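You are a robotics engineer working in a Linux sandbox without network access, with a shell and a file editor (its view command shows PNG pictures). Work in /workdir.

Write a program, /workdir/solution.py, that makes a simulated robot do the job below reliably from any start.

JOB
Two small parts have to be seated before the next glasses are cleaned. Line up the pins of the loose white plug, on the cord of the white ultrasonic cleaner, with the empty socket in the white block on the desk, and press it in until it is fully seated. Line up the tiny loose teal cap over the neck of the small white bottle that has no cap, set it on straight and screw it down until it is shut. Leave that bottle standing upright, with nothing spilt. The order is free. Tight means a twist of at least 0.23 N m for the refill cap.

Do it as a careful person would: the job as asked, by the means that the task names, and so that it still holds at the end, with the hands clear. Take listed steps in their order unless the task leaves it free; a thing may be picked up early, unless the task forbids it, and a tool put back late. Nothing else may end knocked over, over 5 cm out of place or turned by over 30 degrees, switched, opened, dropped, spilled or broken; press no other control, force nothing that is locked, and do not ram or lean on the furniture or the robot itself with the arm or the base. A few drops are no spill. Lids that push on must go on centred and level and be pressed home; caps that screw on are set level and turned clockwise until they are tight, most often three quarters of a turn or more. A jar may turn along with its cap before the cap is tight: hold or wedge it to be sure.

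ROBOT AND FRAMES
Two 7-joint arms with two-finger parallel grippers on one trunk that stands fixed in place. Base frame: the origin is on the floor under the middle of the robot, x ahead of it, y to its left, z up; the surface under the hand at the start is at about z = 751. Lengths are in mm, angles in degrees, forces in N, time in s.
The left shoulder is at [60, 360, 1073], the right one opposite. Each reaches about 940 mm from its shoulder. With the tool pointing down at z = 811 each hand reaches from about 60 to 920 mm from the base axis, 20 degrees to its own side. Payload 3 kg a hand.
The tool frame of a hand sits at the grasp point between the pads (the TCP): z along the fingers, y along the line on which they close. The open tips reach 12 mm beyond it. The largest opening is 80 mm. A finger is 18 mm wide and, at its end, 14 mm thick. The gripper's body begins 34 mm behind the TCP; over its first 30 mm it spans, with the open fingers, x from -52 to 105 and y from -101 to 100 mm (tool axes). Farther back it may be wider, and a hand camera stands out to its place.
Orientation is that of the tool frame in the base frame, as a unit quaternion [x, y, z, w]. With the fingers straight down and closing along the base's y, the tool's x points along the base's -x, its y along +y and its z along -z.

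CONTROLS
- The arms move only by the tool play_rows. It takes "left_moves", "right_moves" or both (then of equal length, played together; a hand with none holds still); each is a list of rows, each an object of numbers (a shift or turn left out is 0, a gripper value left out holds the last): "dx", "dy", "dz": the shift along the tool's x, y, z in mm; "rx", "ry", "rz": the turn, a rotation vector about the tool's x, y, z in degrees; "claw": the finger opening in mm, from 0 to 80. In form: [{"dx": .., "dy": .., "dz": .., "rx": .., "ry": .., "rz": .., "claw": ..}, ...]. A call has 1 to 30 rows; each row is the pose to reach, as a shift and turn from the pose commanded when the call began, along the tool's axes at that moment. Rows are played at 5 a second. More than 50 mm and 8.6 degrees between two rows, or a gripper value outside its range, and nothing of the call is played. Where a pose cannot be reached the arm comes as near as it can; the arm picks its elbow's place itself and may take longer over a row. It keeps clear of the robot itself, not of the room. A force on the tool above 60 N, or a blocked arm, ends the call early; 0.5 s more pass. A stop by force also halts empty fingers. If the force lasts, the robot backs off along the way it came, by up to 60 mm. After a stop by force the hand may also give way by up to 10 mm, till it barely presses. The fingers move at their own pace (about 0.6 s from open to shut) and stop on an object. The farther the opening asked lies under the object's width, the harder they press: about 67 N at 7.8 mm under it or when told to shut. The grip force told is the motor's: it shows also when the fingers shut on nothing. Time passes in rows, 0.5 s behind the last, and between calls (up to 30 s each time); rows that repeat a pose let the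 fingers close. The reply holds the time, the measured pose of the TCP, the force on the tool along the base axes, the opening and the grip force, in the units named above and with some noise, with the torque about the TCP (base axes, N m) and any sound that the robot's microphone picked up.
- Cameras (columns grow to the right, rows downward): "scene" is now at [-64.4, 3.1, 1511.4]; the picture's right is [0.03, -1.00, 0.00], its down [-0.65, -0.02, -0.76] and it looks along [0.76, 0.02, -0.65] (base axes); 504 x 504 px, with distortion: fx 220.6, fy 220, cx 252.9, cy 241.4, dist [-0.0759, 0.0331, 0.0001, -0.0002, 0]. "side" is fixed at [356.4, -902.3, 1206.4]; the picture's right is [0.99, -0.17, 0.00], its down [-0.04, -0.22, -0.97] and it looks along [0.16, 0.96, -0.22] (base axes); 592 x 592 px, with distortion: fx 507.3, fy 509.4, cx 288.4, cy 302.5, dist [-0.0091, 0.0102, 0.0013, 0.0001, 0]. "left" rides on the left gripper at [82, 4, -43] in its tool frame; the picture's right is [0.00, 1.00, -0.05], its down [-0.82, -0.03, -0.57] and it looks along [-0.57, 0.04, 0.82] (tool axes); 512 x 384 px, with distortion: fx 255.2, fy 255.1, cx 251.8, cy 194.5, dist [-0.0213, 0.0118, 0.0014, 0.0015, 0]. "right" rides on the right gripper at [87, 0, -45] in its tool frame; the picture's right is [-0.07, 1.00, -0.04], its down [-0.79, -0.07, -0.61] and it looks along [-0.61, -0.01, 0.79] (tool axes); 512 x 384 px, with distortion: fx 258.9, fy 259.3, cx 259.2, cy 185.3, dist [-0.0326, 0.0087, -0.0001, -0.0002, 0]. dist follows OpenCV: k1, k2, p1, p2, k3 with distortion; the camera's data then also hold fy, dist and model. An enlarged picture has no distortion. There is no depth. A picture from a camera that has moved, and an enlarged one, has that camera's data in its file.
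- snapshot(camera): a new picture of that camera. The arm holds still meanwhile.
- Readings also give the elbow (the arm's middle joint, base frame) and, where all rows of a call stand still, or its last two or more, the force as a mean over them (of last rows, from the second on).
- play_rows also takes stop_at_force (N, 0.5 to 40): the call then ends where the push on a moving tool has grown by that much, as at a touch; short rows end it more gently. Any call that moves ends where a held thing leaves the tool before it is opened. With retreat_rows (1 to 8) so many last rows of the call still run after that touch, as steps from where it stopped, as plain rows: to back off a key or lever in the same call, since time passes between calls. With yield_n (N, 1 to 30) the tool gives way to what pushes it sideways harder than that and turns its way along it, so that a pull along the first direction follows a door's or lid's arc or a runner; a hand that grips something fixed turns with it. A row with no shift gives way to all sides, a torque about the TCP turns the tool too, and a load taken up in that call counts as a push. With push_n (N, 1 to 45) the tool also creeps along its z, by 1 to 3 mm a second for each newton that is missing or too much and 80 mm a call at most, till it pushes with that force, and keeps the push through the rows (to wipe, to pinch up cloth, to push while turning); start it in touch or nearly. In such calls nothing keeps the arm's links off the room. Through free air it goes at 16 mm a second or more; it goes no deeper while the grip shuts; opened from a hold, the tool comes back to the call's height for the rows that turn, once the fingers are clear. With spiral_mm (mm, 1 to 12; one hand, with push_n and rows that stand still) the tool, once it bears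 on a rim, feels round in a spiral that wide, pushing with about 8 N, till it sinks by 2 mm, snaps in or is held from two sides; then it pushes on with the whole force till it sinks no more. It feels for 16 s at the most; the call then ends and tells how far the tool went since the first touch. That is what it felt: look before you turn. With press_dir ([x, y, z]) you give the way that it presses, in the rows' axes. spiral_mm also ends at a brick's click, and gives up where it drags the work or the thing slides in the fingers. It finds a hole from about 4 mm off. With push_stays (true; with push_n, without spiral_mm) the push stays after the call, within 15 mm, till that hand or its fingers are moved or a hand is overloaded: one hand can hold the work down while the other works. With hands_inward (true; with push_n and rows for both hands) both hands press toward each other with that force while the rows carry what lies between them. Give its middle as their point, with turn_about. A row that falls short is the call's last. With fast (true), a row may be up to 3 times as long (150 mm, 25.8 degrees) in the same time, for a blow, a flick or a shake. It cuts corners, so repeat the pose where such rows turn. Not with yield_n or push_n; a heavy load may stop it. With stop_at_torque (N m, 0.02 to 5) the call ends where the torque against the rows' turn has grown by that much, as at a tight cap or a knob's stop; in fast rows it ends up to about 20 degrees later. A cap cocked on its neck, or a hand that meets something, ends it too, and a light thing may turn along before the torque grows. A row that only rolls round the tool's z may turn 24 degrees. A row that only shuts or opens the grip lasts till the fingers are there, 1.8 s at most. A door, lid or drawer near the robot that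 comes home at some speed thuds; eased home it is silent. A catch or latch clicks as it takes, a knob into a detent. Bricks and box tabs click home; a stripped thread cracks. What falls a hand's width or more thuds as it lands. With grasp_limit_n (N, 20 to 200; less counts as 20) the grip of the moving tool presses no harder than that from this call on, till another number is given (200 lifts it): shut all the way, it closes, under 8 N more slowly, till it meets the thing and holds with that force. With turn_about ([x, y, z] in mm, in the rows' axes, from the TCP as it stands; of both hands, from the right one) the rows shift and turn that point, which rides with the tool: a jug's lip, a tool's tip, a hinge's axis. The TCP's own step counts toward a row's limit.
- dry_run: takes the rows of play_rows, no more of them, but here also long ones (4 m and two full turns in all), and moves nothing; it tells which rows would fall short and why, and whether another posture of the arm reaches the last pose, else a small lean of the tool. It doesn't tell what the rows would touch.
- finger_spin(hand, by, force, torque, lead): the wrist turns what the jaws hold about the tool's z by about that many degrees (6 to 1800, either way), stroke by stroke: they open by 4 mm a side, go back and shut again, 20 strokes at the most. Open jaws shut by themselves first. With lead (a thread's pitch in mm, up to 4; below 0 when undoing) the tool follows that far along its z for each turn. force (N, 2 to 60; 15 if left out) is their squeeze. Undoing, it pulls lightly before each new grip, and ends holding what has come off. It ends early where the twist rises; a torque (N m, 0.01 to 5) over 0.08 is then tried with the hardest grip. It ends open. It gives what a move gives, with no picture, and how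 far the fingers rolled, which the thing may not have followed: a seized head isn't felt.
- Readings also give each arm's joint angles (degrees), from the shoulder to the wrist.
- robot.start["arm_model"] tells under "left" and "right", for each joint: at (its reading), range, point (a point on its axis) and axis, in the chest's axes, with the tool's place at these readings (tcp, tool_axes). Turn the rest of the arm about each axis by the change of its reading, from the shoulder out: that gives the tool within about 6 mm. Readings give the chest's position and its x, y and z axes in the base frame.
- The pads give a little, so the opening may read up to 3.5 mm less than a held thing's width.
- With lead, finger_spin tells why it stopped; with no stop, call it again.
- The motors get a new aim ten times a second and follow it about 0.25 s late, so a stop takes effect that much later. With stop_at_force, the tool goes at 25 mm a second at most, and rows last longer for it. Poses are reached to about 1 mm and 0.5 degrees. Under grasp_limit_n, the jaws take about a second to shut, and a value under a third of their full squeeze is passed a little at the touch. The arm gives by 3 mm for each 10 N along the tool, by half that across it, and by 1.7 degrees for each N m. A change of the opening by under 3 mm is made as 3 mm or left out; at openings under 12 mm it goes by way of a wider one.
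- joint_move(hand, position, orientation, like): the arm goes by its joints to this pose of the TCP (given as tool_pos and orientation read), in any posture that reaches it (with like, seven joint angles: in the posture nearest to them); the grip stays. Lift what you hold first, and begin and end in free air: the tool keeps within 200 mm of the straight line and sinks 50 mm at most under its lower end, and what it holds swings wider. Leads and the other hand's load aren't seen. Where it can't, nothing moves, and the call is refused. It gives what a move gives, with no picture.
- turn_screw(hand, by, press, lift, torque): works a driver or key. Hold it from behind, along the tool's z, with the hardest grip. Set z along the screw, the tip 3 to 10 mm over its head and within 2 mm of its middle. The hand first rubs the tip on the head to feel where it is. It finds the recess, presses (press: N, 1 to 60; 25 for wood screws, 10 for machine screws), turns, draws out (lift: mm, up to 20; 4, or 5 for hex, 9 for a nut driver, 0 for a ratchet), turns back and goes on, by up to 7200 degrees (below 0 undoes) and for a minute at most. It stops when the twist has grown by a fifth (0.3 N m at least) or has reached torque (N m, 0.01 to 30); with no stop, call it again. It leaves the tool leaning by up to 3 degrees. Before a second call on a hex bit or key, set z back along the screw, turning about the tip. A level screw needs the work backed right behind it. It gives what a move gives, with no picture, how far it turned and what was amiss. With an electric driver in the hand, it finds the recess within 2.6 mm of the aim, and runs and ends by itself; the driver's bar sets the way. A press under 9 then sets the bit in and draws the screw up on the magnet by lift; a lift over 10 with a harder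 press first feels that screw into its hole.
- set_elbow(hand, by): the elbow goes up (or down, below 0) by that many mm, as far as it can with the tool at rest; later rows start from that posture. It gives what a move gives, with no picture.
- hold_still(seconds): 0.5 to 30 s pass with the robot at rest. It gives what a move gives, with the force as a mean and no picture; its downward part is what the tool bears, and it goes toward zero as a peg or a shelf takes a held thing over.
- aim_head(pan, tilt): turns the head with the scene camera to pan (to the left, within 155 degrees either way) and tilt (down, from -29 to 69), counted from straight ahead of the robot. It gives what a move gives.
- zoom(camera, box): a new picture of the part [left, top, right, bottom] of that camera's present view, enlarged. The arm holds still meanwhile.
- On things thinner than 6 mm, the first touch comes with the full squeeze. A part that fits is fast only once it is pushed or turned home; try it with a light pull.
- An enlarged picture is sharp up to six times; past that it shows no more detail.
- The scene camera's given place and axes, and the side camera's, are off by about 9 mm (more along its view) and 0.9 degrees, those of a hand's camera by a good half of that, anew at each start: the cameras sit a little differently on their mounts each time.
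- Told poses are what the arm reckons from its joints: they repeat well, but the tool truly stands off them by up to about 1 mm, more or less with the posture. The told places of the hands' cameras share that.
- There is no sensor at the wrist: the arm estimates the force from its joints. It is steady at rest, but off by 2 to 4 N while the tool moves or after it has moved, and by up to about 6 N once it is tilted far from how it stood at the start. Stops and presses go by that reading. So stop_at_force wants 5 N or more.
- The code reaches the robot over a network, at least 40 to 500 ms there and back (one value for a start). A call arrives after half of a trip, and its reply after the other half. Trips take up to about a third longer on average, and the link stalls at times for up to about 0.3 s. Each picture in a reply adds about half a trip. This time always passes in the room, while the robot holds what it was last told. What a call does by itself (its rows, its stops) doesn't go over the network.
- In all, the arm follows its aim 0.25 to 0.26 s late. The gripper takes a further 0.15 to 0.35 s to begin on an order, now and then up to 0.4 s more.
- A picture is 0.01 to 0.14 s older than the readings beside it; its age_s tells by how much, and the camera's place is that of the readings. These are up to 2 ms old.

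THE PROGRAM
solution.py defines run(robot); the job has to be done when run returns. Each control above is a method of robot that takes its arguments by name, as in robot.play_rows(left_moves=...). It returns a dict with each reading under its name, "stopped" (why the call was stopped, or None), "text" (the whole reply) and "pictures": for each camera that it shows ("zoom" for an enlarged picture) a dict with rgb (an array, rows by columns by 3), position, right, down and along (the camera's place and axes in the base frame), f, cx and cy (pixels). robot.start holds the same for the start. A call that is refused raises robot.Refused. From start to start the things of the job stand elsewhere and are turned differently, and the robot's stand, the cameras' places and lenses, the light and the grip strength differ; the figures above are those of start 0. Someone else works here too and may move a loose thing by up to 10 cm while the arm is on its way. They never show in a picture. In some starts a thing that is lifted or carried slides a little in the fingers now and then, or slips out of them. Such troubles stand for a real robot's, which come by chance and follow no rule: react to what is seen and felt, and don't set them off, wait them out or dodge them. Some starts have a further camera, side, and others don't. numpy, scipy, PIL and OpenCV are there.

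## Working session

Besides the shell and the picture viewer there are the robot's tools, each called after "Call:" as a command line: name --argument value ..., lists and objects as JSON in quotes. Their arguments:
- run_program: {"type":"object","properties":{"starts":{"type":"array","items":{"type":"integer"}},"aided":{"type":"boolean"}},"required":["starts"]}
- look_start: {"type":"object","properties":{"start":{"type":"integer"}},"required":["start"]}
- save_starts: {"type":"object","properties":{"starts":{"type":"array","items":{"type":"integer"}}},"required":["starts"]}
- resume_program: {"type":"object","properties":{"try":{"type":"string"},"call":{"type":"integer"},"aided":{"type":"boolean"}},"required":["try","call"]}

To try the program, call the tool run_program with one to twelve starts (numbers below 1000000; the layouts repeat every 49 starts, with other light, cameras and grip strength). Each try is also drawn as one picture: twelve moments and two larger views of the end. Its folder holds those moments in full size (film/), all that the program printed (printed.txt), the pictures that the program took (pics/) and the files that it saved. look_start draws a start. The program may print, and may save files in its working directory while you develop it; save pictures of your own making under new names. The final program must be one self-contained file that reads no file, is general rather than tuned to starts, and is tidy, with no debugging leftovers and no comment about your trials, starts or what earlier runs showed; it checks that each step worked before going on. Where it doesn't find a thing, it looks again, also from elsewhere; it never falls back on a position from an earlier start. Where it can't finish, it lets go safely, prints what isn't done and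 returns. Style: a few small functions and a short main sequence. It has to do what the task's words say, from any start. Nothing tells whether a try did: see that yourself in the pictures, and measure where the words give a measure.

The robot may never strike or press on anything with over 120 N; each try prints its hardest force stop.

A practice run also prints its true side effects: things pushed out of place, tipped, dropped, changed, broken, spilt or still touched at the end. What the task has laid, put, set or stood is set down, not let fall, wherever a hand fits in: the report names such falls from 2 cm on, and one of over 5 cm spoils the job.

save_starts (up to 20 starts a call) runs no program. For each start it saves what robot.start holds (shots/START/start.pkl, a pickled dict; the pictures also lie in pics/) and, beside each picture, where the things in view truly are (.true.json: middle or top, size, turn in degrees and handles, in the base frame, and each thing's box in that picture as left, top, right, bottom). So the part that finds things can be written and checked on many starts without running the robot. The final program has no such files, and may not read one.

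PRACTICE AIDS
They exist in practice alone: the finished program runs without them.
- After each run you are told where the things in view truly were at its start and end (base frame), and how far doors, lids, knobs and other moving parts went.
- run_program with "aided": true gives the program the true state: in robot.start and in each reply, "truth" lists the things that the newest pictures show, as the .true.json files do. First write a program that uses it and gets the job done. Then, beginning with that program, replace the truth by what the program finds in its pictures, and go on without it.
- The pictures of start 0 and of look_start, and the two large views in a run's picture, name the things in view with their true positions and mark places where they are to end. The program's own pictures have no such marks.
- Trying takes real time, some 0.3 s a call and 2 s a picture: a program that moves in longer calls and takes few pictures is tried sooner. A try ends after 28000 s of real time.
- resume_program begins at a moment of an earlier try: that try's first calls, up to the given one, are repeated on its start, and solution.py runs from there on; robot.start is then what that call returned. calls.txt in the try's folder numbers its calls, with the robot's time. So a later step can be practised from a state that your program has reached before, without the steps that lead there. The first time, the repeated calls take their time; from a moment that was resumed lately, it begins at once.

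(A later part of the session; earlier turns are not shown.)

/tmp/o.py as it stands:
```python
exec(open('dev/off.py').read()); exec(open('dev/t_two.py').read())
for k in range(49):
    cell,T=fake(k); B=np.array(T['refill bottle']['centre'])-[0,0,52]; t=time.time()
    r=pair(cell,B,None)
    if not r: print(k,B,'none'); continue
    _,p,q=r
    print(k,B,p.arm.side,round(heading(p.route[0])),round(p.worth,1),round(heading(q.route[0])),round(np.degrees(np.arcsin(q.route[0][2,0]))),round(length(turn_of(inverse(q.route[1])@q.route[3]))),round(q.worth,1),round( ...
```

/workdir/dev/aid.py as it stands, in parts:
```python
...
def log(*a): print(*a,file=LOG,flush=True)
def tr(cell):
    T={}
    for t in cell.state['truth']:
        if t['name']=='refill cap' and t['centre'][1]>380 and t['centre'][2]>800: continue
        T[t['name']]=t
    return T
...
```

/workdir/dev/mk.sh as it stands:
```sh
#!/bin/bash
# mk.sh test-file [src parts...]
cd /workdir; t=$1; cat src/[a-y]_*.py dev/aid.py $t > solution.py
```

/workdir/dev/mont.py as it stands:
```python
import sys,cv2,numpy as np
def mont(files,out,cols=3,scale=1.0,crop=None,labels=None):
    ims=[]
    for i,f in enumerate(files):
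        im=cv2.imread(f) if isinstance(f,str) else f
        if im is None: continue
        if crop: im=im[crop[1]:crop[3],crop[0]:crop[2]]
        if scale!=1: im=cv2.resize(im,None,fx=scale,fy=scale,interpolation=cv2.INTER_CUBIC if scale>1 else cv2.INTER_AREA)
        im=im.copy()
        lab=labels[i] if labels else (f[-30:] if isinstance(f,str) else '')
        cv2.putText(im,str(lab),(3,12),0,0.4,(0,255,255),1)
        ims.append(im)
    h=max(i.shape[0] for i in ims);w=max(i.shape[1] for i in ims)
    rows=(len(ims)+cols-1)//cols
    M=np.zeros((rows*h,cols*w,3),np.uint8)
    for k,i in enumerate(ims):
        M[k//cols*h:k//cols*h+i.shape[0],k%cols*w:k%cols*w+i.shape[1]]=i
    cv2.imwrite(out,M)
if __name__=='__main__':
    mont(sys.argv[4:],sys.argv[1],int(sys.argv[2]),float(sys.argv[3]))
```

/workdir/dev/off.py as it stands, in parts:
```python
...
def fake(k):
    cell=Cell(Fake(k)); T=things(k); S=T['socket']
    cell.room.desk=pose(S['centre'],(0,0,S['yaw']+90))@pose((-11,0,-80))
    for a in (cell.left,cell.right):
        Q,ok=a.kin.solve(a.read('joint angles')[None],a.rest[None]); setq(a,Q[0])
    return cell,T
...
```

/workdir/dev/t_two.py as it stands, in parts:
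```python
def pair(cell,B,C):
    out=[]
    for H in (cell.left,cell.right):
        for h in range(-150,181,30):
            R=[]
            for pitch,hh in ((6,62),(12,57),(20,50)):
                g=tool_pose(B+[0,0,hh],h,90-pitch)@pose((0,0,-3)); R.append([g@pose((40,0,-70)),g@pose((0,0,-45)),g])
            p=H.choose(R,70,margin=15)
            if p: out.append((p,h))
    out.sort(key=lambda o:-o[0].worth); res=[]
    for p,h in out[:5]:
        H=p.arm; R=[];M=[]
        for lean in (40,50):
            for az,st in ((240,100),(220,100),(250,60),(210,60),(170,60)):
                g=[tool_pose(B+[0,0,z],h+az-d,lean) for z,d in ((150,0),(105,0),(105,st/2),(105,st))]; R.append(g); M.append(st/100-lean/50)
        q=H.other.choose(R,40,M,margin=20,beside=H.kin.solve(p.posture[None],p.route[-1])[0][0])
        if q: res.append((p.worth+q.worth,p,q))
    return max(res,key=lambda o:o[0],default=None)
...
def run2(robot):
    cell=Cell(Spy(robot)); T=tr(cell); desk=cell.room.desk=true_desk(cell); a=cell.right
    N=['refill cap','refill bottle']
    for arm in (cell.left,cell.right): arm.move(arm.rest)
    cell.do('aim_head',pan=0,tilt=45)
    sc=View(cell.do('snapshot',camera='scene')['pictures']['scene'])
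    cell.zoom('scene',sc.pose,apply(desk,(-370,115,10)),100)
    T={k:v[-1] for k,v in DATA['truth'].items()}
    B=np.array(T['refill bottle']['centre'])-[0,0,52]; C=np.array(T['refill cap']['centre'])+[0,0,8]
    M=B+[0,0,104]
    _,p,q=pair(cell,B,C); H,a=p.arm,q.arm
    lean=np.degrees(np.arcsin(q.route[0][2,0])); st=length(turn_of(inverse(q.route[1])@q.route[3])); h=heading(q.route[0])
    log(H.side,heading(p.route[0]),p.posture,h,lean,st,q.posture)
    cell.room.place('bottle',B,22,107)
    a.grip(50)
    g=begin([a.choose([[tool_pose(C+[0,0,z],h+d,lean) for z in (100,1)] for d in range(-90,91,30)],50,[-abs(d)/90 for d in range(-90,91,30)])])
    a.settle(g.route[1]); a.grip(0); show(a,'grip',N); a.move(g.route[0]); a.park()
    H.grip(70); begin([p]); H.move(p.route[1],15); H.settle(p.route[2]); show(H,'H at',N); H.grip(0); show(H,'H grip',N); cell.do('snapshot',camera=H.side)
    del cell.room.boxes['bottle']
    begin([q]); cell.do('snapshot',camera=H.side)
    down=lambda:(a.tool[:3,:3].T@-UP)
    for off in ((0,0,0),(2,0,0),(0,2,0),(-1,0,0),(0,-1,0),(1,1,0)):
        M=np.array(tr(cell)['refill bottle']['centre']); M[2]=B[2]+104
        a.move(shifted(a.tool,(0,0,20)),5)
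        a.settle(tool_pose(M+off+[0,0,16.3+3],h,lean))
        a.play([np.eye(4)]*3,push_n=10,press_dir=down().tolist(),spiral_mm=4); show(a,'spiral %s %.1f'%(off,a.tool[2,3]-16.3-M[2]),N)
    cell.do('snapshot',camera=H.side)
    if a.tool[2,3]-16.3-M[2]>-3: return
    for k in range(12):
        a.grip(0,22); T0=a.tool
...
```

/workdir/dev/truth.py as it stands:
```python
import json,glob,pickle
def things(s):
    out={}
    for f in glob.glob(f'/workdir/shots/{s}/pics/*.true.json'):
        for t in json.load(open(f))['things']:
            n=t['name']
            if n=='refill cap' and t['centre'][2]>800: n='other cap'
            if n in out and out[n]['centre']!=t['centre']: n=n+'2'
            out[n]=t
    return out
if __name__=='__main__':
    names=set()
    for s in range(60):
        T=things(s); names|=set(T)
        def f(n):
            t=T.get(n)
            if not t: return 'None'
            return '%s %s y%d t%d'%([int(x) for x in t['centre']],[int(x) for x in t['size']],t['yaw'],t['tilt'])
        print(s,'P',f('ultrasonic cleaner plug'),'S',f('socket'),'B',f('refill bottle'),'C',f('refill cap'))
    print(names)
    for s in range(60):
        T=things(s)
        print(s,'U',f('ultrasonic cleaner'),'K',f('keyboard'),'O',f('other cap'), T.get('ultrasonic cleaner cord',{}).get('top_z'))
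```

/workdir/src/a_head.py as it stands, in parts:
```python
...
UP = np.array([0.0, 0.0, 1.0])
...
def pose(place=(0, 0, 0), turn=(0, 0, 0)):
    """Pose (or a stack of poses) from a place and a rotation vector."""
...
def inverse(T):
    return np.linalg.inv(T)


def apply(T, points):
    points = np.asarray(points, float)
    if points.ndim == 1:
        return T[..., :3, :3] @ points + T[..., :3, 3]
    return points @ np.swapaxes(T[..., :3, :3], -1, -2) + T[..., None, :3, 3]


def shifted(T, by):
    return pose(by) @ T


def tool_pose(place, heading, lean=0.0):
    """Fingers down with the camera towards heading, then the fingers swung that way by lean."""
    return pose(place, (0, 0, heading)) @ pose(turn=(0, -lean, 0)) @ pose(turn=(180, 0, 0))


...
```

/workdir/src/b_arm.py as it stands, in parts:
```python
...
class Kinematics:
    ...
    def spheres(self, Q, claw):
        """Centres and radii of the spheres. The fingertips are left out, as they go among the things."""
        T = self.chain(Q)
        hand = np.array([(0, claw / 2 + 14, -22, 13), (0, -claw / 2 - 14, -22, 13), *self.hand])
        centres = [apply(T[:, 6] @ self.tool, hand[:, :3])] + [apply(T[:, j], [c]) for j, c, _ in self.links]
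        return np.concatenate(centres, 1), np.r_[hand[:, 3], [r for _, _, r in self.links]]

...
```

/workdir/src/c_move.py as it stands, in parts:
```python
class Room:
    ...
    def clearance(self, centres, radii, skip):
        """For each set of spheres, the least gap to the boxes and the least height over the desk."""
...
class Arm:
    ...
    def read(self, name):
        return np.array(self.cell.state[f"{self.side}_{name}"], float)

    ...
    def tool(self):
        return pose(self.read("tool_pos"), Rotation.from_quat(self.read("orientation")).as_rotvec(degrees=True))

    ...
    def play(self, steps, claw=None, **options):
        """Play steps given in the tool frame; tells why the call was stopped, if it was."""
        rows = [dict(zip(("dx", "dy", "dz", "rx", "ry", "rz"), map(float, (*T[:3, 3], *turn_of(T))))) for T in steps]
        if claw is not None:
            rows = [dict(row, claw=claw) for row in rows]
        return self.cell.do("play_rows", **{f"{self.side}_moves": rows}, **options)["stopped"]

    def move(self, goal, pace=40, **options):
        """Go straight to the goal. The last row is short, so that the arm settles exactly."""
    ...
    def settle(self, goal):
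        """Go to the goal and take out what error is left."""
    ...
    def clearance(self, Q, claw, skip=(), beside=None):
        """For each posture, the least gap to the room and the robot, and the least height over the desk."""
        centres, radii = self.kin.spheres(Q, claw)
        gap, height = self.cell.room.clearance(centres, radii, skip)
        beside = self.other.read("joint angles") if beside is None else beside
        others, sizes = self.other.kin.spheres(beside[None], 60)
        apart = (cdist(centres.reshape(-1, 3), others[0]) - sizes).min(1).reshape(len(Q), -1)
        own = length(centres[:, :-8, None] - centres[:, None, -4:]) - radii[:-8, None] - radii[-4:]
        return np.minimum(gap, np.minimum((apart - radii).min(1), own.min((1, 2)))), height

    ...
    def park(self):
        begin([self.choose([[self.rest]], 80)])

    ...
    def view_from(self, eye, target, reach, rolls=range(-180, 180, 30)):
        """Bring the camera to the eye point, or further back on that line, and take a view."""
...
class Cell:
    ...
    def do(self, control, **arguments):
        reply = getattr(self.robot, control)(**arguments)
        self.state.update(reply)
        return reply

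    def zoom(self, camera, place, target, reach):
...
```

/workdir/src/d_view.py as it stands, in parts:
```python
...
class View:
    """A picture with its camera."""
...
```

```bash
cd /workdir && cat > /tmp/o2.py <<'EOF'
exec(open('dev/off.py').read()); exec(open('dev/t_two.py').read())
cell,T=fake(20); B=np.array(T['refill bottle']['centre'])-[0,0,52]
a=cell.left
print(a.clearance(a.read('joint angles')[None],70))
c,r=a.kin.spheres(a.read('joint angles')[None],70); print(len(r))
hand=lambda a,T,claw:(apply(T,np.array([(0, claw / 2 + 14, -22, 13), (0, -claw / 2 - 14, -22, 13), *a.kin.hand])[:,:3]),np.r_[13,13,a.kin.hand[:,3]])
for pitch,hh in ((6,62),(12,57),(20,50)):
  c1,r1=hand(cell.left,tool_pose([0,0,hh],0,90-pitch)@pose((0,0,-3)),60)
  for lean in (0,20,30,40,50):
    o=[]
    for az in (180,210,240,270):
      for z in (105,120,150):
        c2,r2=hand(cell.right,tool_pose([0,0,z],az,lean),40); o.append((cdist(c1,c2)-r1[:,None]-r2).min())
    print(pitch,lean,np.round(o).reshape(4,3).tolist())
EOF
python3 /tmp/o2.py
```

```text
(array([175.36]), array([-59.8]))
41
6 0 [[-20.0, -7.0, 16.0], [-7.0, 0.0, 10.0], [-20.0, -16.0, -8.0], [-36.0, -34.0, -20.0]]
6 20 [[-7.0, 5.0, 29.0], [1.0, 11.0, 17.0], [4.0, 1.0, -0.0], [-20.0, -21.0, -17.0]]
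6 30 [[-5.0, 10.0, 32.0], [1.0, 14.0, 21.0], [13.0, 10.0, 3.0], [-9.0, -13.0, -15.0]]
6 40 [[4.0, 19.0, 35.0], [7.0, 21.0, 24.0], [17.0, 17.0, 6.0], [1.0, -5.0, -13.0]]
6 50 [[16.0, 30.0, 38.0], [17.0, 30.0, 26.0], [21.0, 21.0, 9.0], [5.0, 3.0, -10.0]]
12 0 [[-11.0, -6.0, 8.0], [-14.0, -9.0, 3.0], [-25.0, -20.0, -14.0], [-32.0, -37.0, -30.0]]
12 20 [[-7.0, 8.0, 20.0], [-3.0, 9.0, 10.0], [-2.0, -3.0, -7.0], [-18.0, -22.0, -24.0]]
12 30 [[-1.0, 13.0, 23.0], [3.0, 16.0, 13.0], [8.0, 5.0, -3.0], [-9.0, -14.0, -21.0]]
12 40 [[3.0, 18.0, 25.0], [5.0, 20.0, 16.0], [13.0, 12.0, -0.0], [-0.0, -5.0, -18.0]]
12 50 [[12.0, 26.0, 28.0], [12.0, 26.0, 18.0], [15.0, 16.0, 3.0], [4.0, 3.0, -15.0]]
20 0 [[-23.0, -20.0, -0.0], [-23.0, -20.0, -2.0], [-28.0, -28.0, -13.0], [-35.0, -35.0, -21.0]]
20 20 [[-4.0, -3.0, 8.0], [-3.0, -4.0, 2.0], [-10.0, -12.0, -8.0], [-20.0, -22.0, -18.0]]
20 30 [[-0.0, 5.0, 10.0], [0.0, 4.0, 5.0], [-1.0, -4.0, -6.0], [-11.0, -14.0, -16.0]]
20 40 [[7.0, 13.0, 12.0], [7.0, 12.0, 7.0], [7.0, 4.0, -3.0], [-1.0, -6.0, -14.0]]
20 50 [[11.0, 20.0, 15.0], [11.0, 19.0, 9.0], [13.0, 11.0, -1.0], [2.0, -2.0, -12.0]]
```

```bash
cd /workdir && sed -i 's/gap, height = self.cell.room.clearance(centres, radii, skip)/gap, height = self.cell.room.clearance(centres[:, :-3], radii[:-3], skip)/' src/c_move.py && sed -i 's/for lean in (40,50):/for lean in (45,55):/; s/((240,100),(220,100),(250,60),(210,60),(170,60))/((230,100),(240,60),(210,60),(170,60))/; s/((150,0),(105,0)/((135,0),(105,0)/' dev/t_two.py && python3 /tmp/o.py; dev/mk.sh dev/t_two.py
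```

```text
0 [306. 183. 751.] right 0 2.5 -150 55 60 1.3 0.9
1 [355. 170. 744.] right 0 2.5 170 45 60 1.2 0.8
2 [455. 114. 741.] right -30 2.5 -160 45 100 1.2 0.9
3 [ 513. -113.  747.] right 120 2.7 -70 55 60 0.5 0.9
4 [488. 121. 744.] right 120 2.6 -70 45 60 1.3 0.9
5 [446. -19. 756.] right 180 2.7 30 55 60 1.1 1.1
6 [325. 201. 744.] right 30 2.4 -120 55 60 1.2 0.8
7 [444.  82. 752.] right -30 2.5 180 55 60 1.9 1.0
8 [575.  62. 752.] right -30 2.5 180 45 60 1.5 0.8
9 [457. 129. 754.] right 150 2.7 -40 45 60 0.8 1.0
10 [457.  94. 744.] right -30 2.5 -160 45 100 1.2 0.9
11 [432.  53. 754.] left 30 2.6 -160 55 60 1.1 1.0
12 [440.  88. 755.] left -120 2.7 50 45 60 0.8 1.1
13 [535. 182. 741.] right -30 2.5 -160 55 100 1.6 0.8
14 [546. 194. 741.] right -30 2.5 -160 45 100 1.2 0.9
15 [444. 164. 749.] right 150 2.6 -40 45 60 0.9 0.9
16 [ 430. -117.  739.] right -30 2.6 -160 45 100 1.4 1.0
17 [505.  48. 740.] right -60 2.6 150 55 60 1.4 1.0
18 [342. 104. 742.] left 150 2.8 20 55 100 0.7 1.0
19 [401. 144. 754.] right 0 2.5 -150 55 60 1.9 0.9
20 [485.   1. 748.] right -60 2.6 150 55 60 1.5 1.0
21 [588. 201. 749.] right -30 2.5 140 45 60 1.0 0.8
22 [328. 119. 754.] left 150 2.8 30 55 60 -0.1 0.9
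23 [497. 328. 739.] right 30 2.4 -100 55 100 1.0 0.7
24 [ 568. -142.  755.] right 90 2.6 -100 45 60 1.2 0.8
25 [540.  94. 751.] left -90 2.6 120 55 60 1.8 1.0
26 [481.  60. 749.] right 120 2.6 -70 45 60 1.0 1.0
27 [475. 198. 755.] right -30 2.5 140 55 60 1.1 0.8
28 [417. -42. 739.] left 180 2.7 -10 45 60 1.2 1.1
29 [427. 160. 749.] left 30 2.6 -160 45 60 1.2 0.8
30 [438.  90. 756.] left 150 2.7 0 55 60 0.5 1.0
31 [ 424. -127.  755.] right 180 2.8 30 55 60 1.5 1.1
32 [553.  68. 757.] right -60 2.5 150 45 60 1.5 0.8
33 [387. 273. 740.] right 30 2.4 -120 55 60 1.3 0.7
34 [385. 151. 752.] left 30 2.6 -160 55 60 1.0 0.9
35 [435. 224. 743.] none
36 [580. 120. 748.] right -30 2.5 140 45 60 1.4 0.9
37 [426. 176. 739.] right 0 2.5 -150 55 60 1.4 0.9
38 [387. 156. 743.] left 30 2.6 -160 45 60 1.0 0.8
39 [471. 142. 751.] left 30 2.6 -160 45 60 1.4 0.9
40 [555. 117. 750.] right -30 2.5 180 55 60 1.3 0.8
41 [417. 281. 756.] right 30 2.4 -120 55 60 1.6 0.8
42 [540. 263. 755.] right 0 2.4 -150 45 60 1.4 0.8
43 [349. -60. 757.] left 180 2.7 -10 45 60 1.1 1.1
44 [436. 122. 755.] left 30 2.6 -160 55 60 1.0 0.9
45 [404. 141. 739.] left 30 2.6 -160 45 60 1.3 0.8
46 [561. 285. 749.] none
47 [328.   5. 747.] right 180 2.7 30 55 60 1.3 1.3
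48 [603. 181. 748.] right -30 2.5 140 55 60 1.1 0.8
```

Call:
run_program --starts '[0,38]' --aided true

```text
start 0: the program ran to its end; ended at 8 s after 6 calls; force stops 0; side effects: none; picture: runs/023_start0/film.png
truly, at the start (base frame, mm): ultrasonic cleaner plug middle [597.0, -12.0, 773.0], turned -139.0 degrees; socket middle [845.0, -198.0, 831.0], turned -86.0 degrees; refill bottle middle [306.0, 183.0, 803.0], turned 168.0 degrees; cleaner lid middle [633.0, 183.0, 845.0], turned to -0.0 degrees (shut 0.0, open 98.0); keyboard middle [834.0, 110.0, 1041.0], turned -95.0 degrees; cleaner start button middle [576.0, 119.0, 835.0], slid to -0.0 (shut 0.0, open 2.0); refill cap middle [555.0, 468.0, 852.0], turned -111.0 degrees; ultrasonic cleaner middle [622.0, 183.0, 794.0], turned -86.0 degrees; ultrasonic cleaner cord middle [656.0, 1.0, 804.0]; refill cap middle [455.0, -96.0, 759.0], turned -89.0 degrees
truly, at the end (base frame, mm): ultrasonic cleaner plug middle [597.0, -12.0, 773.0], turned -139.0 degrees; socket middle [845.0, -198.0, 831.0], turned -86.0 degrees; refill bottle middle [306.0, 183.0, 803.0], turned 168.0 degrees; refill cap middle [555.0, 468.0, 852.0], turned -111.0 degrees; measuring jug middle [382.0, 492.0, 824.0], turned -65.0 degrees; empty refill bottle middle [555.0, 468.0, 805.0], turned -111.0 degrees
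truly, parts that move: cleaner lid turns from 0 (shut) to 98 (open) degrees: -0 at the start, -0 to -0 on the way, -0 at the end; cleaner start button slides from 0 (shut) to 2 (open) mm: -0 at the start, -0 to -0 on the way, -0 at the end

start 38: the program ran to its end; ended at 7 s after 5 calls; force stops 0; side effects: none; picture: runs/023_start38/film.png
truly, at the start (base frame, mm): ultrasonic cleaner plug middle [583.0, 19.0, 764.0], turned 60.0 degrees; socket middle [783.0, -135.0, 823.0], turned -93.0 degrees; refill bottle middle [387.0, 156.0, 795.0], turned -125.0 degrees; keyboard middle [791.0, 190.0, 1032.0], turned -91.0 degrees; cleaner lid middle [615.0, 268.0, 836.0], turned to -0.0 degrees (shut 0.0, open 98.0); cleaner start button middle [551.0, 211.0, 827.0], slid to -0.0 (shut 0.0, open 2.0); ultrasonic cleaner middle [604.0, 268.0, 785.0], turned -93.0 degrees; refill cap middle [565.0, 564.0, 844.0], turned -138.0 degrees; empty refill bottle middle [565.0, 564.0, 796.0], turned -138.0 degrees; computer mouse middle [972.0, 11.0, 1039.0], turned -110.0 degrees; lens brush middle [699.0, 467.0, 751.0], turned -42.0 degrees; ultrasonic cleaner cord middle [612.0, 25.0, 753.0]; reading glasses middle [750.0, 163.0, 765.0], turned -85.0 degrees; monitor screen middle [924.0, 576.0, 1250.0], turned to -0.0 degrees (shut 0.0, open 15.0)
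truly, at the end (base frame, mm): ultrasonic cleaner plug middle [583.0, 19.0, 764.0], turned 60.0 degrees; socket middle [783.0, -135.0, 823.0], turned -93.0 degrees; refill bottle middle [387.0, 156.0, 795.0], turned -125.0 degrees; refill cap middle [565.0, 564.0, 844.0], turned -138.0 degrees; measuring jug middle [416.0, 663.0, 815.0], turned -93.0 degrees
truly, parts that move: cleaner lid turns from 0 (shut) to 98 (open) degrees: -0 at the start, -0 to -0 on the way, -0 at the end; cleaner start button slides from 0 (shut) to 2 (open) mm: -0 at the start, -0 to -0 on the way, -0 at the end; monitor screen turns from 0 (shut) to 15 (open) degrees: -0 at the start, -0 to -0 on the way, -0 at the end
```

```bash
cd /workdir && for d in $(ls -d runs/*|tail -2); do echo == $d; cut -c1-420 $d/log.txt; done
```

```text
== runs/023_start0
right -6.593549950033092e-15 [ 63.4   34.94  26.22 118.48 -91.14  83.18 -30.74] -150.0 55.00000000000003 60.000000000000014 [  7.31   4.48   7.8  149.57  36.57  74.48  19.21]
Traceback (most recent call last):
  File "solution.py", line 413, in run
    try: run2(robot)
         ~~~~^^^^^^^
  File "solution.py", line 430, in run2
    g=begin([a.choose([[tool_pose(C+[0,0,z],h+d,lean) for z in (100,1)] for d in range(-90,91,30)],50,[-abs(d)/90 for d in range(-90,91,30)])])
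  File "solution.py", line 297, in begin
    raise Failed("no arm can get there")
<run_path>.Failed: no arm can get there

== runs/023_start38
Traceback (most recent call last):
  File "solution.py", line 413, in run
    try: run2(robot)
         ~~~~^^^^^^^
  File "solution.py", line 423, in run2
    B=np.array(T['refill bottle']['centre'])-[0,0,52]; C=np.array(T['refill cap']['centre'])+[0,0,8]
                                                                  ~^^^^^^^^^^^^^^
KeyError: 'refill cap'
```

```bash
cd /workdir && sed -i 's/for lean in (45,55):/for lean in (45,):/; s/(-370,115,10)),100)/(-370,115,10)),60)/' dev/t_two.py && dev/mk.sh dev/t_two.py
```

```text
(no output)
```

Call:
run_program --starts '[0,38]' --aided true

```text
start 0: the program ran to its end; ended at 188 s after 67 calls; force stops 0; side effects: refill is still touched; refill/cap is still touched; picture: runs/024_start0/film.png
truly, at the start (base frame, mm): ultrasonic cleaner plug middle [597.0, -12.0, 773.0], turned -139.0 degrees; socket middle [845.0, -198.0, 831.0], turned -86.0 degrees; refill bottle middle [306.0, 183.0, 803.0], turned 168.0 degrees; cleaner lid middle [633.0, 183.0, 845.0], turned to -0.0 degrees (shut 0.0, open 98.0); keyboard middle [834.0, 110.0, 1041.0], turned -95.0 degrees; cleaner start button middle [576.0, 119.0, 835.0], slid to -0.0 (shut 0.0, open 2.0); refill cap middle [555.0, 468.0, 852.0], turned -111.0 degrees; ultrasonic cleaner middle [622.0, 183.0, 794.0], turned -86.0 degrees; ultrasonic cleaner cord middle [656.0, 1.0, 804.0]; refill cap middle [455.0, -96.0, 759.0], turned -89.0 degrees
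truly, at the end (base frame, mm): ultrasonic cleaner plug middle [597.0, -12.0, 773.0], turned -139.0 degrees; socket middle [845.0, -198.0, 831.0], turned -86.0 degrees; refill bottle middle [307.0, 183.0, 803.0], turned 167.0 degrees; refill cap middle [303.0, 188.0, 863.0], turned -88.0 degrees; cleaner start button middle [576.0, 119.0, 835.0], slid to -0.0 (shut 0.0, open 2.0); ultrasonic cleaner middle [622.0, 183.0, 794.0], turned -86.0 degrees; measuring jug middle [382.0, 492.0, 824.0], turned -65.0 degrees; cleaner lid middle [633.0, 183.0, 845.0], turned to -0.0 degrees (shut 0.0, open 98.0); refill cap middle [555.0, 468.0, 852.0], turned -111.0 degrees; empty refill bottle middle [555.0, 468.0, 805.0], turned -111.0 degrees; ultrasonic cleaner cord middle [656.0, 1.0, 804.0]; lens brush middle [687.0, 353.0, 759.0], turned -26.0 degrees
truly, parts that move: cleaner lid turns from 0 (shut) to 98 (open) degrees: -0 at the start, -0 to -0 on the way, -0 at the end; cleaner start button slides from 0 (shut) to 2 (open) mm: -0 at the start, -0 to -0 on the way, -0 at the end; reading glasses left temple turns from 84 (shut) to 0 (open) degrees: 0 at the start, 0 to 0 on the way, 0 at the end; reading glasses right temple turns from 88 (shut) to 0 (open) degrees: 0 at the start, 0 to 0 on the way, 0 at the end; top pedestal drawer slides from 0 (shut) to 455 (open) mm: 0 at the start, 0 to 0 on the way, 0 at the end; middle pedestal drawer slides from 0 (shut) to 455 (open) mm: 0 at the start, 0 to 0 on the way, 0 at the end; monitor screen turns from 0 (shut) to 15 (open) degrees: -0 at the start, -0 to -0 on the way, -0 at the end

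start 38: the program ran to its end; ended at 7 s after 5 calls; force stops 0; side effects: none; picture: runs/024_start38/film.png
truly, at the start (base frame, mm): ultrasonic cleaner plug middle [583.0, 19.0, 764.0], turned 60.0 degrees; socket middle [783.0, -135.0, 823.0], turned -93.0 degrees; refill bottle middle [387.0, 156.0, 795.0], turned -125.0 degrees; keyboard middle [791.0, 190.0, 1032.0], turned -91.0 degrees; cleaner lid middle [615.0, 268.0, 836.0], turned to -0.0 degrees (shut 0.0, open 98.0); cleaner start button middle [551.0, 211.0, 827.0], slid to -0.0 (shut 0.0, open 2.0); ultrasonic cleaner middle [604.0, 268.0, 785.0], turned -93.0 degrees; refill cap middle [565.0, 564.0, 844.0], turned -138.0 degrees; empty refill bottle middle [565.0, 564.0, 796.0], turned -138.0 degrees; computer mouse middle [972.0, 11.0, 1039.0], turned -110.0 degrees; lens brush middle [699.0, 467.0, 751.0], turned -42.0 degrees; ultrasonic cleaner cord middle [612.0, 25.0, 753.0]; reading glasses middle [750.0, 163.0, 765.0], turned -85.0 degrees; monitor screen middle [924.0, 576.0, 1250.0], turned to -0.0 degrees (shut 0.0, open 15.0)
truly, at the end (base frame, mm): ultrasonic cleaner plug middle [583.0, 19.0, 764.0], turned 60.0 degrees; socket middle [783.0, -135.0, 823.0], turned -93.0 degrees; refill bottle middle [387.0, 156.0, 795.0], turned -125.0 degrees; refill cap middle [565.0, 564.0, 844.0], turned -138.0 degrees; measuring jug middle [416.0, 663.0, 815.0], turned -93.0 degrees
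truly, parts that move: cleaner lid turns from 0 (shut) to 98 (open) degrees: -0 at the start, -0 to -0 on the way, -0 at the end; cleaner start button slides from 0 (shut) to 2 (open) mm: -0 at the start, -0 to -0 on the way, -0 at the end; monitor screen turns from 0 (shut) to 15 (open) degrees: -0 at the start, -0 to -0 on the way, -0 at the end
```

```bash
cd /workdir && for d in $(ls -d runs/*|tail -2); do echo == $d; cut -c1-420 $d/log.txt; done
```

```text
== runs/024_start0
right -6.593549950033092e-15 [ 63.4   34.94  26.22 118.48 -91.14  83.18 -30.74] 170.0 45.000000000000014 60.000000000000014 [ 14.67   4.95  13.33 144.36  12.21  74.56  10.41]
grip 17.0 [454.8, -96.1, 767.8] F [-0.6, 4.3, 0.9] T [-0.37, 0.14, 0.27] gap 23.8 66.7 q [32. 60. 15. 73. 10. 87. 29.] ([455.0, -96.0, 759.0], -89.0, 0) ([306.0, 183.0, 803.0], 168.0, 0) 
H at 38.8 [303.4, 183.0, 801.7] F [0.9, 1.7, -0.6] T [0.05, 0.08, -0.03] gap 70.0 0.0 q [ 62.  43.  21. 114. -98.  79. -27.] None ([306.0, 183.0, 803.0], 168.0, 0) 
H grip 40.6 [303.3, 183.1, 801.8] F [0.9, 1.7, -0.7] T [0.07, 0.08, -0.01] gap 41.2 67.2 q [ 62.  43.  21. 114. -98.  79. -27.] None ([306.0, 183.0, 803.0], 167.0, 0) 
spiral (0, 0, 0) 0.7 70.0 [306.5, 182.2, 872.0] F [0.7, 7.0, 10.0] T [-0.42, -0.07, 0.27] gap 23.8 67.0 q [ 16.   7.  12. 144.  12.  73.  11.] ([306.0, 182.0, 863.0], -88.0, 0) ([306.0, 182.0, 803.0], 167.0, 0) ['the left tool went since the first touch: [0.0, -0.7, 0.0]']
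spiral (2, 0, 0) 0.7 93.7 [304.7, 185.1, 872.0] F [2.1, 0.2, 10.7] T [-0.72, 0.01, 0.27] gap 23.8 67.1 q [ 16.   6.  12. 145.  12.  72.  10.] ([305.0, 185.0, 863.0], -88.0, 0) ([305.0, 185.0, 803.0], 167.0, 0) ['the left tool went since the first touch: [-3.1, 3.2, -0.1]']
spiral (0, 2, 0) 0.7 117.1 [304.9, 186.4, 872.0] F [-0.4, 3.1, 9.6] T [-0.52, -0.13, 0.25] gap 23.8 67.2 q [ 16.   6.  12. 145.  12.  72.  10.] ([305.0, 186.0, 863.0], -89.0, 1) ([306.0, 183.0, 803.0], 167.0, 0) ['the left tool went since the first touch: [-0.9, 0.0, 0.0]']
spiral (-1, 0, 0) 0.4 140.7 [305.2, 184.9, 871.7] F [0.1, 1.9, 12.3] T [-0.52, -0.09, 0.39] gap 23.8 66.5 q [ 16.   7.  12. 145.  12.  72.  10.] ([305.0, 185.0, 863.0], -89.0, 0) ([306.0, 185.0, 803.0], 167.0, 0) ['the left tool went since the first touch: [-0.2, 1.9, 0.0]']
spiral (0, -1, 0) 0.4 164.3 [306.2, 182.8, 871.7] F [0.1, 5.1, 7.9] T [-0.45, 0.01, 0.27] gap 23.8 66.9 q [ 15.   7.  12. 144.  12.  72.  10.] ([306.0, 183.0, 863.0], -88.0, 0) ([306.0, 183.0, 803.0], 167.0, 0) ['the left tool went since the first touch: [-0.2, -1.1, 0.0]']
spiral (1, 1, 0) 0.6 187.7 [303.3, 187.6, 871.9] F [-2.2, 3.2, 9.1] T [-0.68, -0.06, 0.26] gap 23.8 67.4 q [ 15.   6.  12. 145.  12.  72.  10.] ([303.0, 188.0, 863.0], -88.0, 0) ([307.0, 183.0, 803.0], 167.0, 0) ['the left tool went since the first touch: [-3.7, 3.8, 0.0]']
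== runs/024_start38
Traceback (most recent call last):
  File "solution.py", line 413, in run
    try: run2(robot)
         ~~~~^^^^^^^
  File "solution.py", line 423, in run2
    B=np.array(T['refill bottle']['centre'])-[0,0,52]; C=np.array(T['refill cap']['centre'])+[0,0,8]
                                                                  ~^^^^^^^^^^^^^^
KeyError: 'refill cap'
```

```bash
cd /workdir && ls runs/024_start0/pics runs/024_start38/pics; python3 dev/mont.py /tmp/m.png 3 1 runs/024_start38/pics/*zoom.png $(ls runs/024_start0/pics/*right.png | tail -3)
```

```text
runs/024_start0/pics:
000_left.json
000_left.png
000_right.json
000_right.png
000_scene.json
000_scene.png
000_side.json
000_side.png
005_scene.json
005_scene.png
006_zoom.json
006_zoom.png
032_right.json
032_right.png
037_right.json
037_right.png
084_right.json
084_right.png

runs/024_start38/pics:
000_left.json
000_left.png
000_right.json
000_right.png
000_scene.json
000_scene.png
000_side.json
000_side.png
005_scene.json
005_scene.png
006_zoom.json
006_zoom.png
```

View /tmp/m.png

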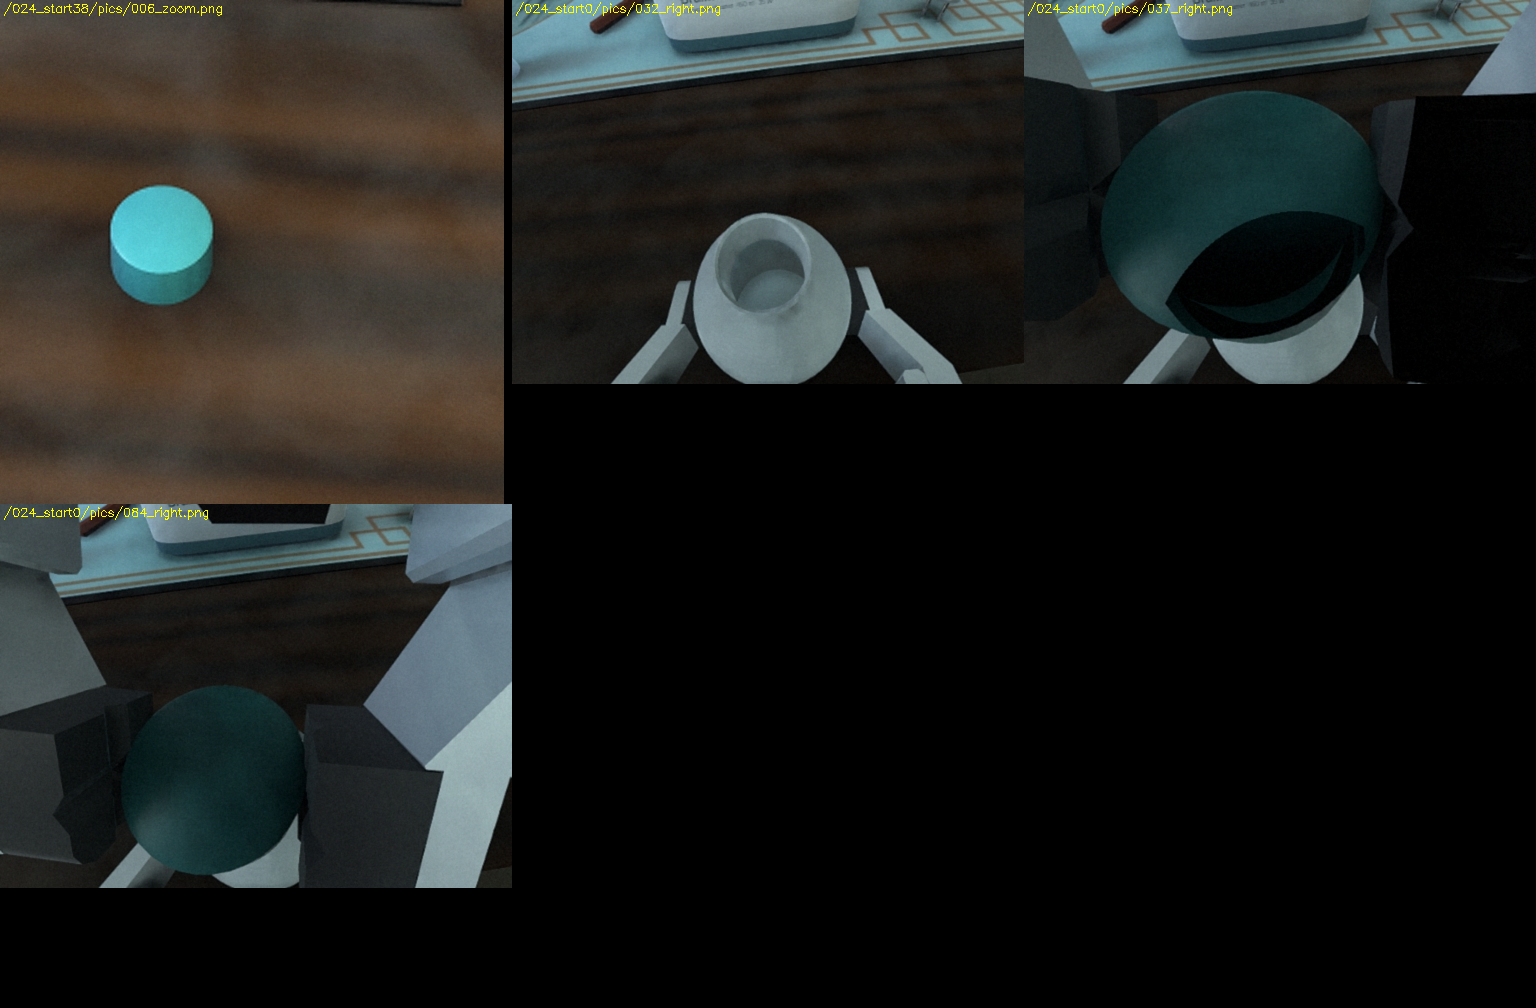

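```bash
cd /workdir && python3 - <<'EOF'
s=open('dev/t_two.py').read()
s=s.replace("""    sc=View(cell.do('snapshot',camera='scene')['pictures']['scene'])
    cell.zoom('scene',sc.pose,apply(desk,(-370,115,10)),60)
""","""    a.view_from(apply(desk,(-420,50,250)),apply(desk,(-370,115,10)),60); cell.do('snapshot',camera='right'); a.park()
""")
i=s.index("    for off in"); j=s.index("    cell.do('snapshot',camera=H.side)\n    if a.tool")
s=s[:i]+'''    ex=tool_pose(M,h)[:3,0]
    for off in ((0,0,0),(1.2,0,0),(0,1.2,0),(-1.2,0,0),(0,-1.2,0),(0,0,1),(0,0,-1),(0,2,0),(0,0,0)):
        a.move(shifted(a.tool,(0,0,12)),5)
        M=np.array(tr(cell)['refill bottle']['centre']); M[2]=B[2]+104
        at=lambda x,d,th: tool_pose(M+off-ex*(10.3+x)-UP*d,h,th)@pose((10.3,0,-16.3),(0,lean,0))
        a.settle(at(2.5,-4,18)); I=inverse(a.tool)
        a.play([I@at(*r) for r in ((2.5,-1,18),(2.5,2,18),(2.5,2,18),(0,2,18),(-2.5,2,18),(-2.5,2,18))]); f=a.read('wrist_force'); I=inverse(at(-2.5,2,18))
        a.play([I@at(*r) for r in ((-2.7,2.3,12),(-2.9,2.6,6),(-3,3,0),(-3,3,0))]); z=a.tool[2,3]-16.3-M[2]; f2=a.read('wrist_force')
        a.move(at(0,11,0),2,stop_at_force=7); log('hook',off,f,f2,round(z,1),round(a.tool[2,3]-16.3-M[2],1),np.array(tr(cell)['refill bottle']['centre'])-M,tr(cell)[N[0]]['tilt'],tr(cell)[N[1]]['tilt'])
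'''+s[j:]
open('dev/t_two.py','w').write(s)
EOF
python3 - <<'EOF'
exec(open('/workdir/dev/off.py').read())
print(tool_pose((0,0,0),30,0)@pose((0,0,0),(0,45,0))-tool_pose((0,0,0),30,45))
print(tool_pose((0,0,0),0,18)@pose((10.3,0,0)))
EOF
dev/mk.sh dev/t_two.py
```

```text
[[ 0.  0. -0.  0.]
 [ 0.  0.  0.  0.]
 [ 0.  0.  0.  0.]
 [ 0.  0.  0.  0.]]
[[ 0.95 -0.    0.31  9.8 ]
 [ 0.   -1.   -0.    0.  ]
 [ 0.31  0.   -0.95  3.18]
 [ 0.    0.    0.    1.  ]]
```

Call:
run_program --starts '[0,38]' --aided true

```text
start 0: the program ran to its end; ended at 151 s after 108 calls; force stops 0; side effects: refill is still touched; refill/cap is still touched; picture: runs/025_start0/film.png
truly, at the start (base frame, mm): ultrasonic cleaner plug middle [597.0, -12.0, 773.0], turned -139.0 degrees; socket middle [845.0, -198.0, 831.0], turned -86.0 degrees; refill bottle middle [306.0, 183.0, 803.0], turned 168.0 degrees; cleaner lid middle [633.0, 183.0, 845.0], turned to -0.0 degrees (shut 0.0, open 98.0); keyboard middle [834.0, 110.0, 1041.0], turned -95.0 degrees; cleaner start button middle [576.0, 119.0, 835.0], slid to -0.0 (shut 0.0, open 2.0); refill cap middle [555.0, 468.0, 852.0], turned -111.0 degrees; ultrasonic cleaner middle [622.0, 183.0, 794.0], turned -86.0 degrees; ultrasonic cleaner cord middle [656.0, 1.0, 804.0]; refill cap middle [455.0, -96.0, 759.0], turned -89.0 degrees
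truly, at the end (base frame, mm): ultrasonic cleaner plug middle [597.0, -12.0, 773.0], turned -139.0 degrees; socket middle [845.0, -198.0, 831.0], turned -86.0 degrees; refill bottle middle [301.0, 183.0, 803.0], turned 167.0 degrees; refill cap middle [299.0, 184.0, 863.0], turned -89.0 degrees; cleaner start button middle [576.0, 119.0, 835.0], slid to -0.0 (shut 0.0, open 2.0); ultrasonic cleaner middle [622.0, 183.0, 794.0], turned -86.0 degrees; measuring jug middle [382.0, 492.0, 824.0], turned -65.0 degrees; cleaner lid middle [633.0, 183.0, 845.0], turned to -0.0 degrees (shut 0.0, open 98.0); refill cap middle [555.0, 468.0, 852.0], turned -111.0 degrees; empty refill bottle middle [555.0, 468.0, 805.0], turned -111.0 degrees; ultrasonic cleaner cord middle [656.0, 1.0, 804.0]; lens brush middle [687.0, 353.0, 759.0], turned -26.0 degrees
truly, parts that move: cleaner lid turns from 0 (shut) to 98 (open) degrees: -0 at the start, -0 to -0 on the way, -0 at the end; cleaner start button slides from 0 (shut) to 2 (open) mm: -0 at the start, -0 to -0 on the way, -0 at the end; top pedestal drawer slides from 0 (shut) to 455 (open) mm: 0 at the start, 0 to 0 on the way, 0 at the end; reading glasses left temple turns from 84 (shut) to 0 (open) degrees: 0 at the start, 0 to 0 on the way, 0 at the end; reading glasses right temple turns from 88 (shut) to 0 (open) degrees: 0 at the start, 0 to 0 on the way, 0 at the end; middle pedestal drawer slides from 0 (shut) to 455 (open) mm: 0 at the start, 0 to 0 on the way, 0 at the end; monitor screen turns from 0 (shut) to 15 (open) degrees: -0 at the start, -0 to -0 on the way, -0 at the end

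start 38: the program ran to its end; ended at 175 s after 112 calls; force stops 0; side effects: refill is still touched; refill/cap is still touched; picture: runs/025_start38/film.png
truly, at the start (base frame, mm): ultrasonic cleaner plug middle [583.0, 19.0, 764.0], turned 60.0 degrees; socket middle [783.0, -135.0, 823.0], turned -93.0 degrees; refill bottle middle [387.0, 156.0, 795.0], turned -125.0 degrees; keyboard middle [791.0, 190.0, 1032.0], turned -91.0 degrees; cleaner lid middle [615.0, 268.0, 836.0], turned to -0.0 degrees (shut 0.0, open 98.0); cleaner start button middle [551.0, 211.0, 827.0], slid to -0.0 (shut 0.0, open 2.0); ultrasonic cleaner middle [604.0, 268.0, 785.0], turned -93.0 degrees; refill cap middle [565.0, 564.0, 844.0], turned -138.0 degrees; empty refill bottle middle [565.0, 564.0, 796.0], turned -138.0 degrees; computer mouse middle [972.0, 11.0, 1039.0], turned -110.0 degrees; lens brush middle [699.0, 467.0, 751.0], turned -42.0 degrees; ultrasonic cleaner cord middle [612.0, 25.0, 753.0]; reading glasses middle [750.0, 163.0, 765.0], turned -85.0 degrees; monitor screen middle [924.0, 576.0, 1250.0], turned to -0.0 degrees (shut 0.0, open 15.0)
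truly, at the end (base frame, mm): ultrasonic cleaner plug middle [583.0, 19.0, 764.0], turned 60.0 degrees; socket middle [783.0, -135.0, 823.0], turned -93.0 degrees; refill bottle middle [385.0, 155.0, 795.0], turned -127.0 degrees; refill cap middle [383.0, 154.0, 854.0], turned -144.0 degrees; cleaner start button middle [551.0, 211.0, 827.0], slid to -0.0 (shut 0.0, open 2.0); ultrasonic cleaner middle [604.0, 268.0, 785.0], turned -93.0 degrees; cleaner lid middle [615.0, 268.0, 836.0], turned to -0.0 degrees (shut 0.0, open 98.0); ultrasonic cleaner cord middle [612.0, 25.0, 753.0]; reading glasses middle [750.0, 163.0, 765.0], turned -85.0 degrees; top pedestal drawer middle [464.0, -126.0, 498.0], slid to 0.0 (shut 0.0, open 455.0); keyboard middle [791.0, 190.0, 1032.0], turned -91.0 degrees; lens brush middle [699.0, 467.0, 751.0], turned -42.0 degrees; refill cap middle [565.0, 564.0, 844.0], turned -138.0 degrees; reading glasses right temple middle [824.0, 230.0, 764.0], turned to 0.0 degrees (shut 88.0, open 0.0); empty refill bottle middle [565.0, 564.0, 796.0], turned -138.0 degrees
truly, parts that move: cleaner lid turns from 0 (shut) to 98 (open) degrees: -0 at the start, -0 to -0 on the way, -0 at the end; cleaner start button slides from 0 (shut) to 2 (open) mm: -0 at the start, -0 to -0 on the way, -0 at the end; monitor screen turns from 0 (shut) to 15 (open) degrees: -0 at the start, -0 to -0 on the way, -0 at the end; top pedestal drawer slides from 0 (shut) to 455 (open) mm: 0 at the start, 0 to 0 on the way, 0 at the end; middle pedestal drawer slides from 0 (shut) to 455 (open) mm: 0 at the start, 0 to 0 on the way, 0 at the end; reading glasses left temple turns from 84 (shut) to 0 (open) degrees: 0 at the start, 0 to 0 on the way, 0 at the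 end; reading glasses right temple turns from 88 (shut) to 0 (open) degrees: 0 at the start, 0 to 0 on the way, 0 at the end
```

```bash
cd /workdir && for d in $(ls -d runs/*|tail -2); do echo == $d; cut -c1-320 $d/log.txt; done
```

```text
== runs/025_start0
right -6.593549950033092e-15 [ 63.4   34.94  26.22 118.48 -91.14  83.18 -30.74] 170.0 45.000000000000014 60.000000000000014 [ 14.67   4.95  13.33 144.36  12.21  74.56  10.41]
grip 27.5 [454.3, -95.4, 768.1] F [-1.0, 5.4, 3.0] T [-0.46, -0.27, 0.4] gap 23.8 67.0 q [31. 60. 15. 73. 10. 87. 30.] ([455.0, -96.0, 759.0], -89.0, 0) ([306.0, 183.0, 803.0], 168.0, 0) 
H at 50.7 [303.6, 183.4, 803.3] F [0.6, 1.9, -2.5] T [0.07, -0.31, -0.05] gap 70.0 0.1 q [ 62.  43.  21. 114. -98.  79. -28.] None ([306.0, 183.0, 803.0], 168.0, 0) 
H grip 52.6 [303.2, 183.5, 802.6] F [-0.6, 1.8, -1.5] T [0.11, -0.26, -0.06] gap 41.2 66.2 q [ 62.  43.  21. 114. -98.  79. -28.] None ([306.0, 184.0, 803.0], 167.0, 0) 
hook (0, 0, 0) [2.9 5.9 1.4] [ 0.5  3.3 14. ] 0.5 0.6 [  0.   0. -52.] 1 0
hook (1.2, 0, 0) [-0.8  5.6  2.3] [-0.1  4.8 14.9] 0.5 0.8 [  0.   0. -52.] 0 0
hook (0, 1.2, 0) [2.  4.3 3.4] [ 1.5  4.1 12.9] 0.6 0.5 [  0.   0. -52.] 1 0
hook (-1.2, 0, 0) [3.1 7.8 2.2] [ 1.2  6.6 13.6] 0.6 0.6 [ -1.   0. -52.] 1 0
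hook (0, -1.2, 0) [1.6 5.9 3.3] [ 1.5  5.7 15.2] 0.4 0.8 [  0.   0. -52.] 1 0
hook (0, 0, 1) [2.6 4.1 3.3] [0.8 5.6 8.3] 0.7 0.8 [ -1.   0. -52.] 0 0
hook (0, 0, -1) [3.1 6.3 2.5] [ 2.7  8.4 15.2] 0.5 0.7 [  0.   0. -52.] 1 0
hook (0, 2, 0) [4.  2.1 6.3] [ 2.2  3.  11.3] 0.7 0.6 [ -1.   0. -52.] 0 0
hook (0, 0, 0) [0.5 3.9 1.9] [ 1.6  2.  10.6] 0.5 0.8 [  0.  -1. -52.] 0 0
== runs/025_start38
left 29.999999999999993 [ 38.49  15.15  27.85 153.18 -81.79  78.56 -12.87] -160.00000000000003 45.000000000000014 60.000000000000014 [32.72 52.95 26.08 72.72  4.28 95.57 35.33]
grip 31.8 [401.9, 2.5, 758.9] F [-1.2, 1.4, -1.2] T [-0.01, -0.1, 0.25] gap 24.5 31.6 q [ 29.  46.  14. 100.   6.  76.  19.] ([402.0, 3.0, 750.0], -138.0, 0) ([387.0, 156.0, 795.0], -125.0, 0) 
H at 54.2 [384.2, 153.7, 793.2] F [1.1, 1.8, -0.9] T [0.01, -0.17, 0.02] gap 70.0 0.0 q [ 36.  28.  20. 148. -94.  79.  -6.] ([406.0, -480.0, 1194.0], -156.0, 45) ([387.0, 156.0, 795.0], -125.0, 0) 
H grip 56.1 [384.1, 153.6, 793.3] F [0.7, 1.6, -1.0] T [0.05, -0.18, 0.02] gap 42.3 31.7 q [ 36.  28.  20. 148. -94.  79.  -6.] ([407.0, -480.0, 1194.0], -156.0, 45) ([387.0, 155.0, 795.0], -126.0, 0) 
hook (0, 0, 0) [ 0.4  1.3 -0.9] [ 0.4  0.  -0.8] 3.5 0.1 [  0.   0. -52.] 1 0
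hook (1.2, 0, 0) [ 0.8  0.9 -2.2] [-0.6 -0.8  0.4] 0.0 0.0 [  0.   0. -52.] 1 0
hook (0, 1.2, 0) [ 5.1  2.1 -2.9] [-0.1  2.7  5.2] -0.3 -0.3 [  0.   0. -52.] 1 0
hook (-1.2, 0, 0) [ 4.2  4.  -3.9] [4.3 0.9 5.4] -0.1 0.1 [ -1.   0. -52.] 0 1
hook (0, -1.2, 0) [ 3.8  4.8 -3.1] [1.8 3.3 2.1] -1.1 -7.6 [ -1.  -2. -52.] 1 1
hook (0, 0, 1) [3.4 1.4 0.3] [1.5 3.5 9.4] 1.1 0.5 [  1.   2. -51.] 11 2
hook (0, 0, -1) [3.  3.5 3.2] [1.  1.3 7.1] -0.5 -0.3 [ -1.   0. -52.] 10 0
hook (0, 2, 0) [ 2.4  1.6 -1.5] [ 2.8  1.  10.7] 1.6 0.7 [  0.   0. -52.] 10 0
hook (0, 0, 0) [ 3.5  1.  -2.5] [ 1.2 -0.1  4.3] -0.6 -0.6 [  0.   0. -52.] 11 0
```

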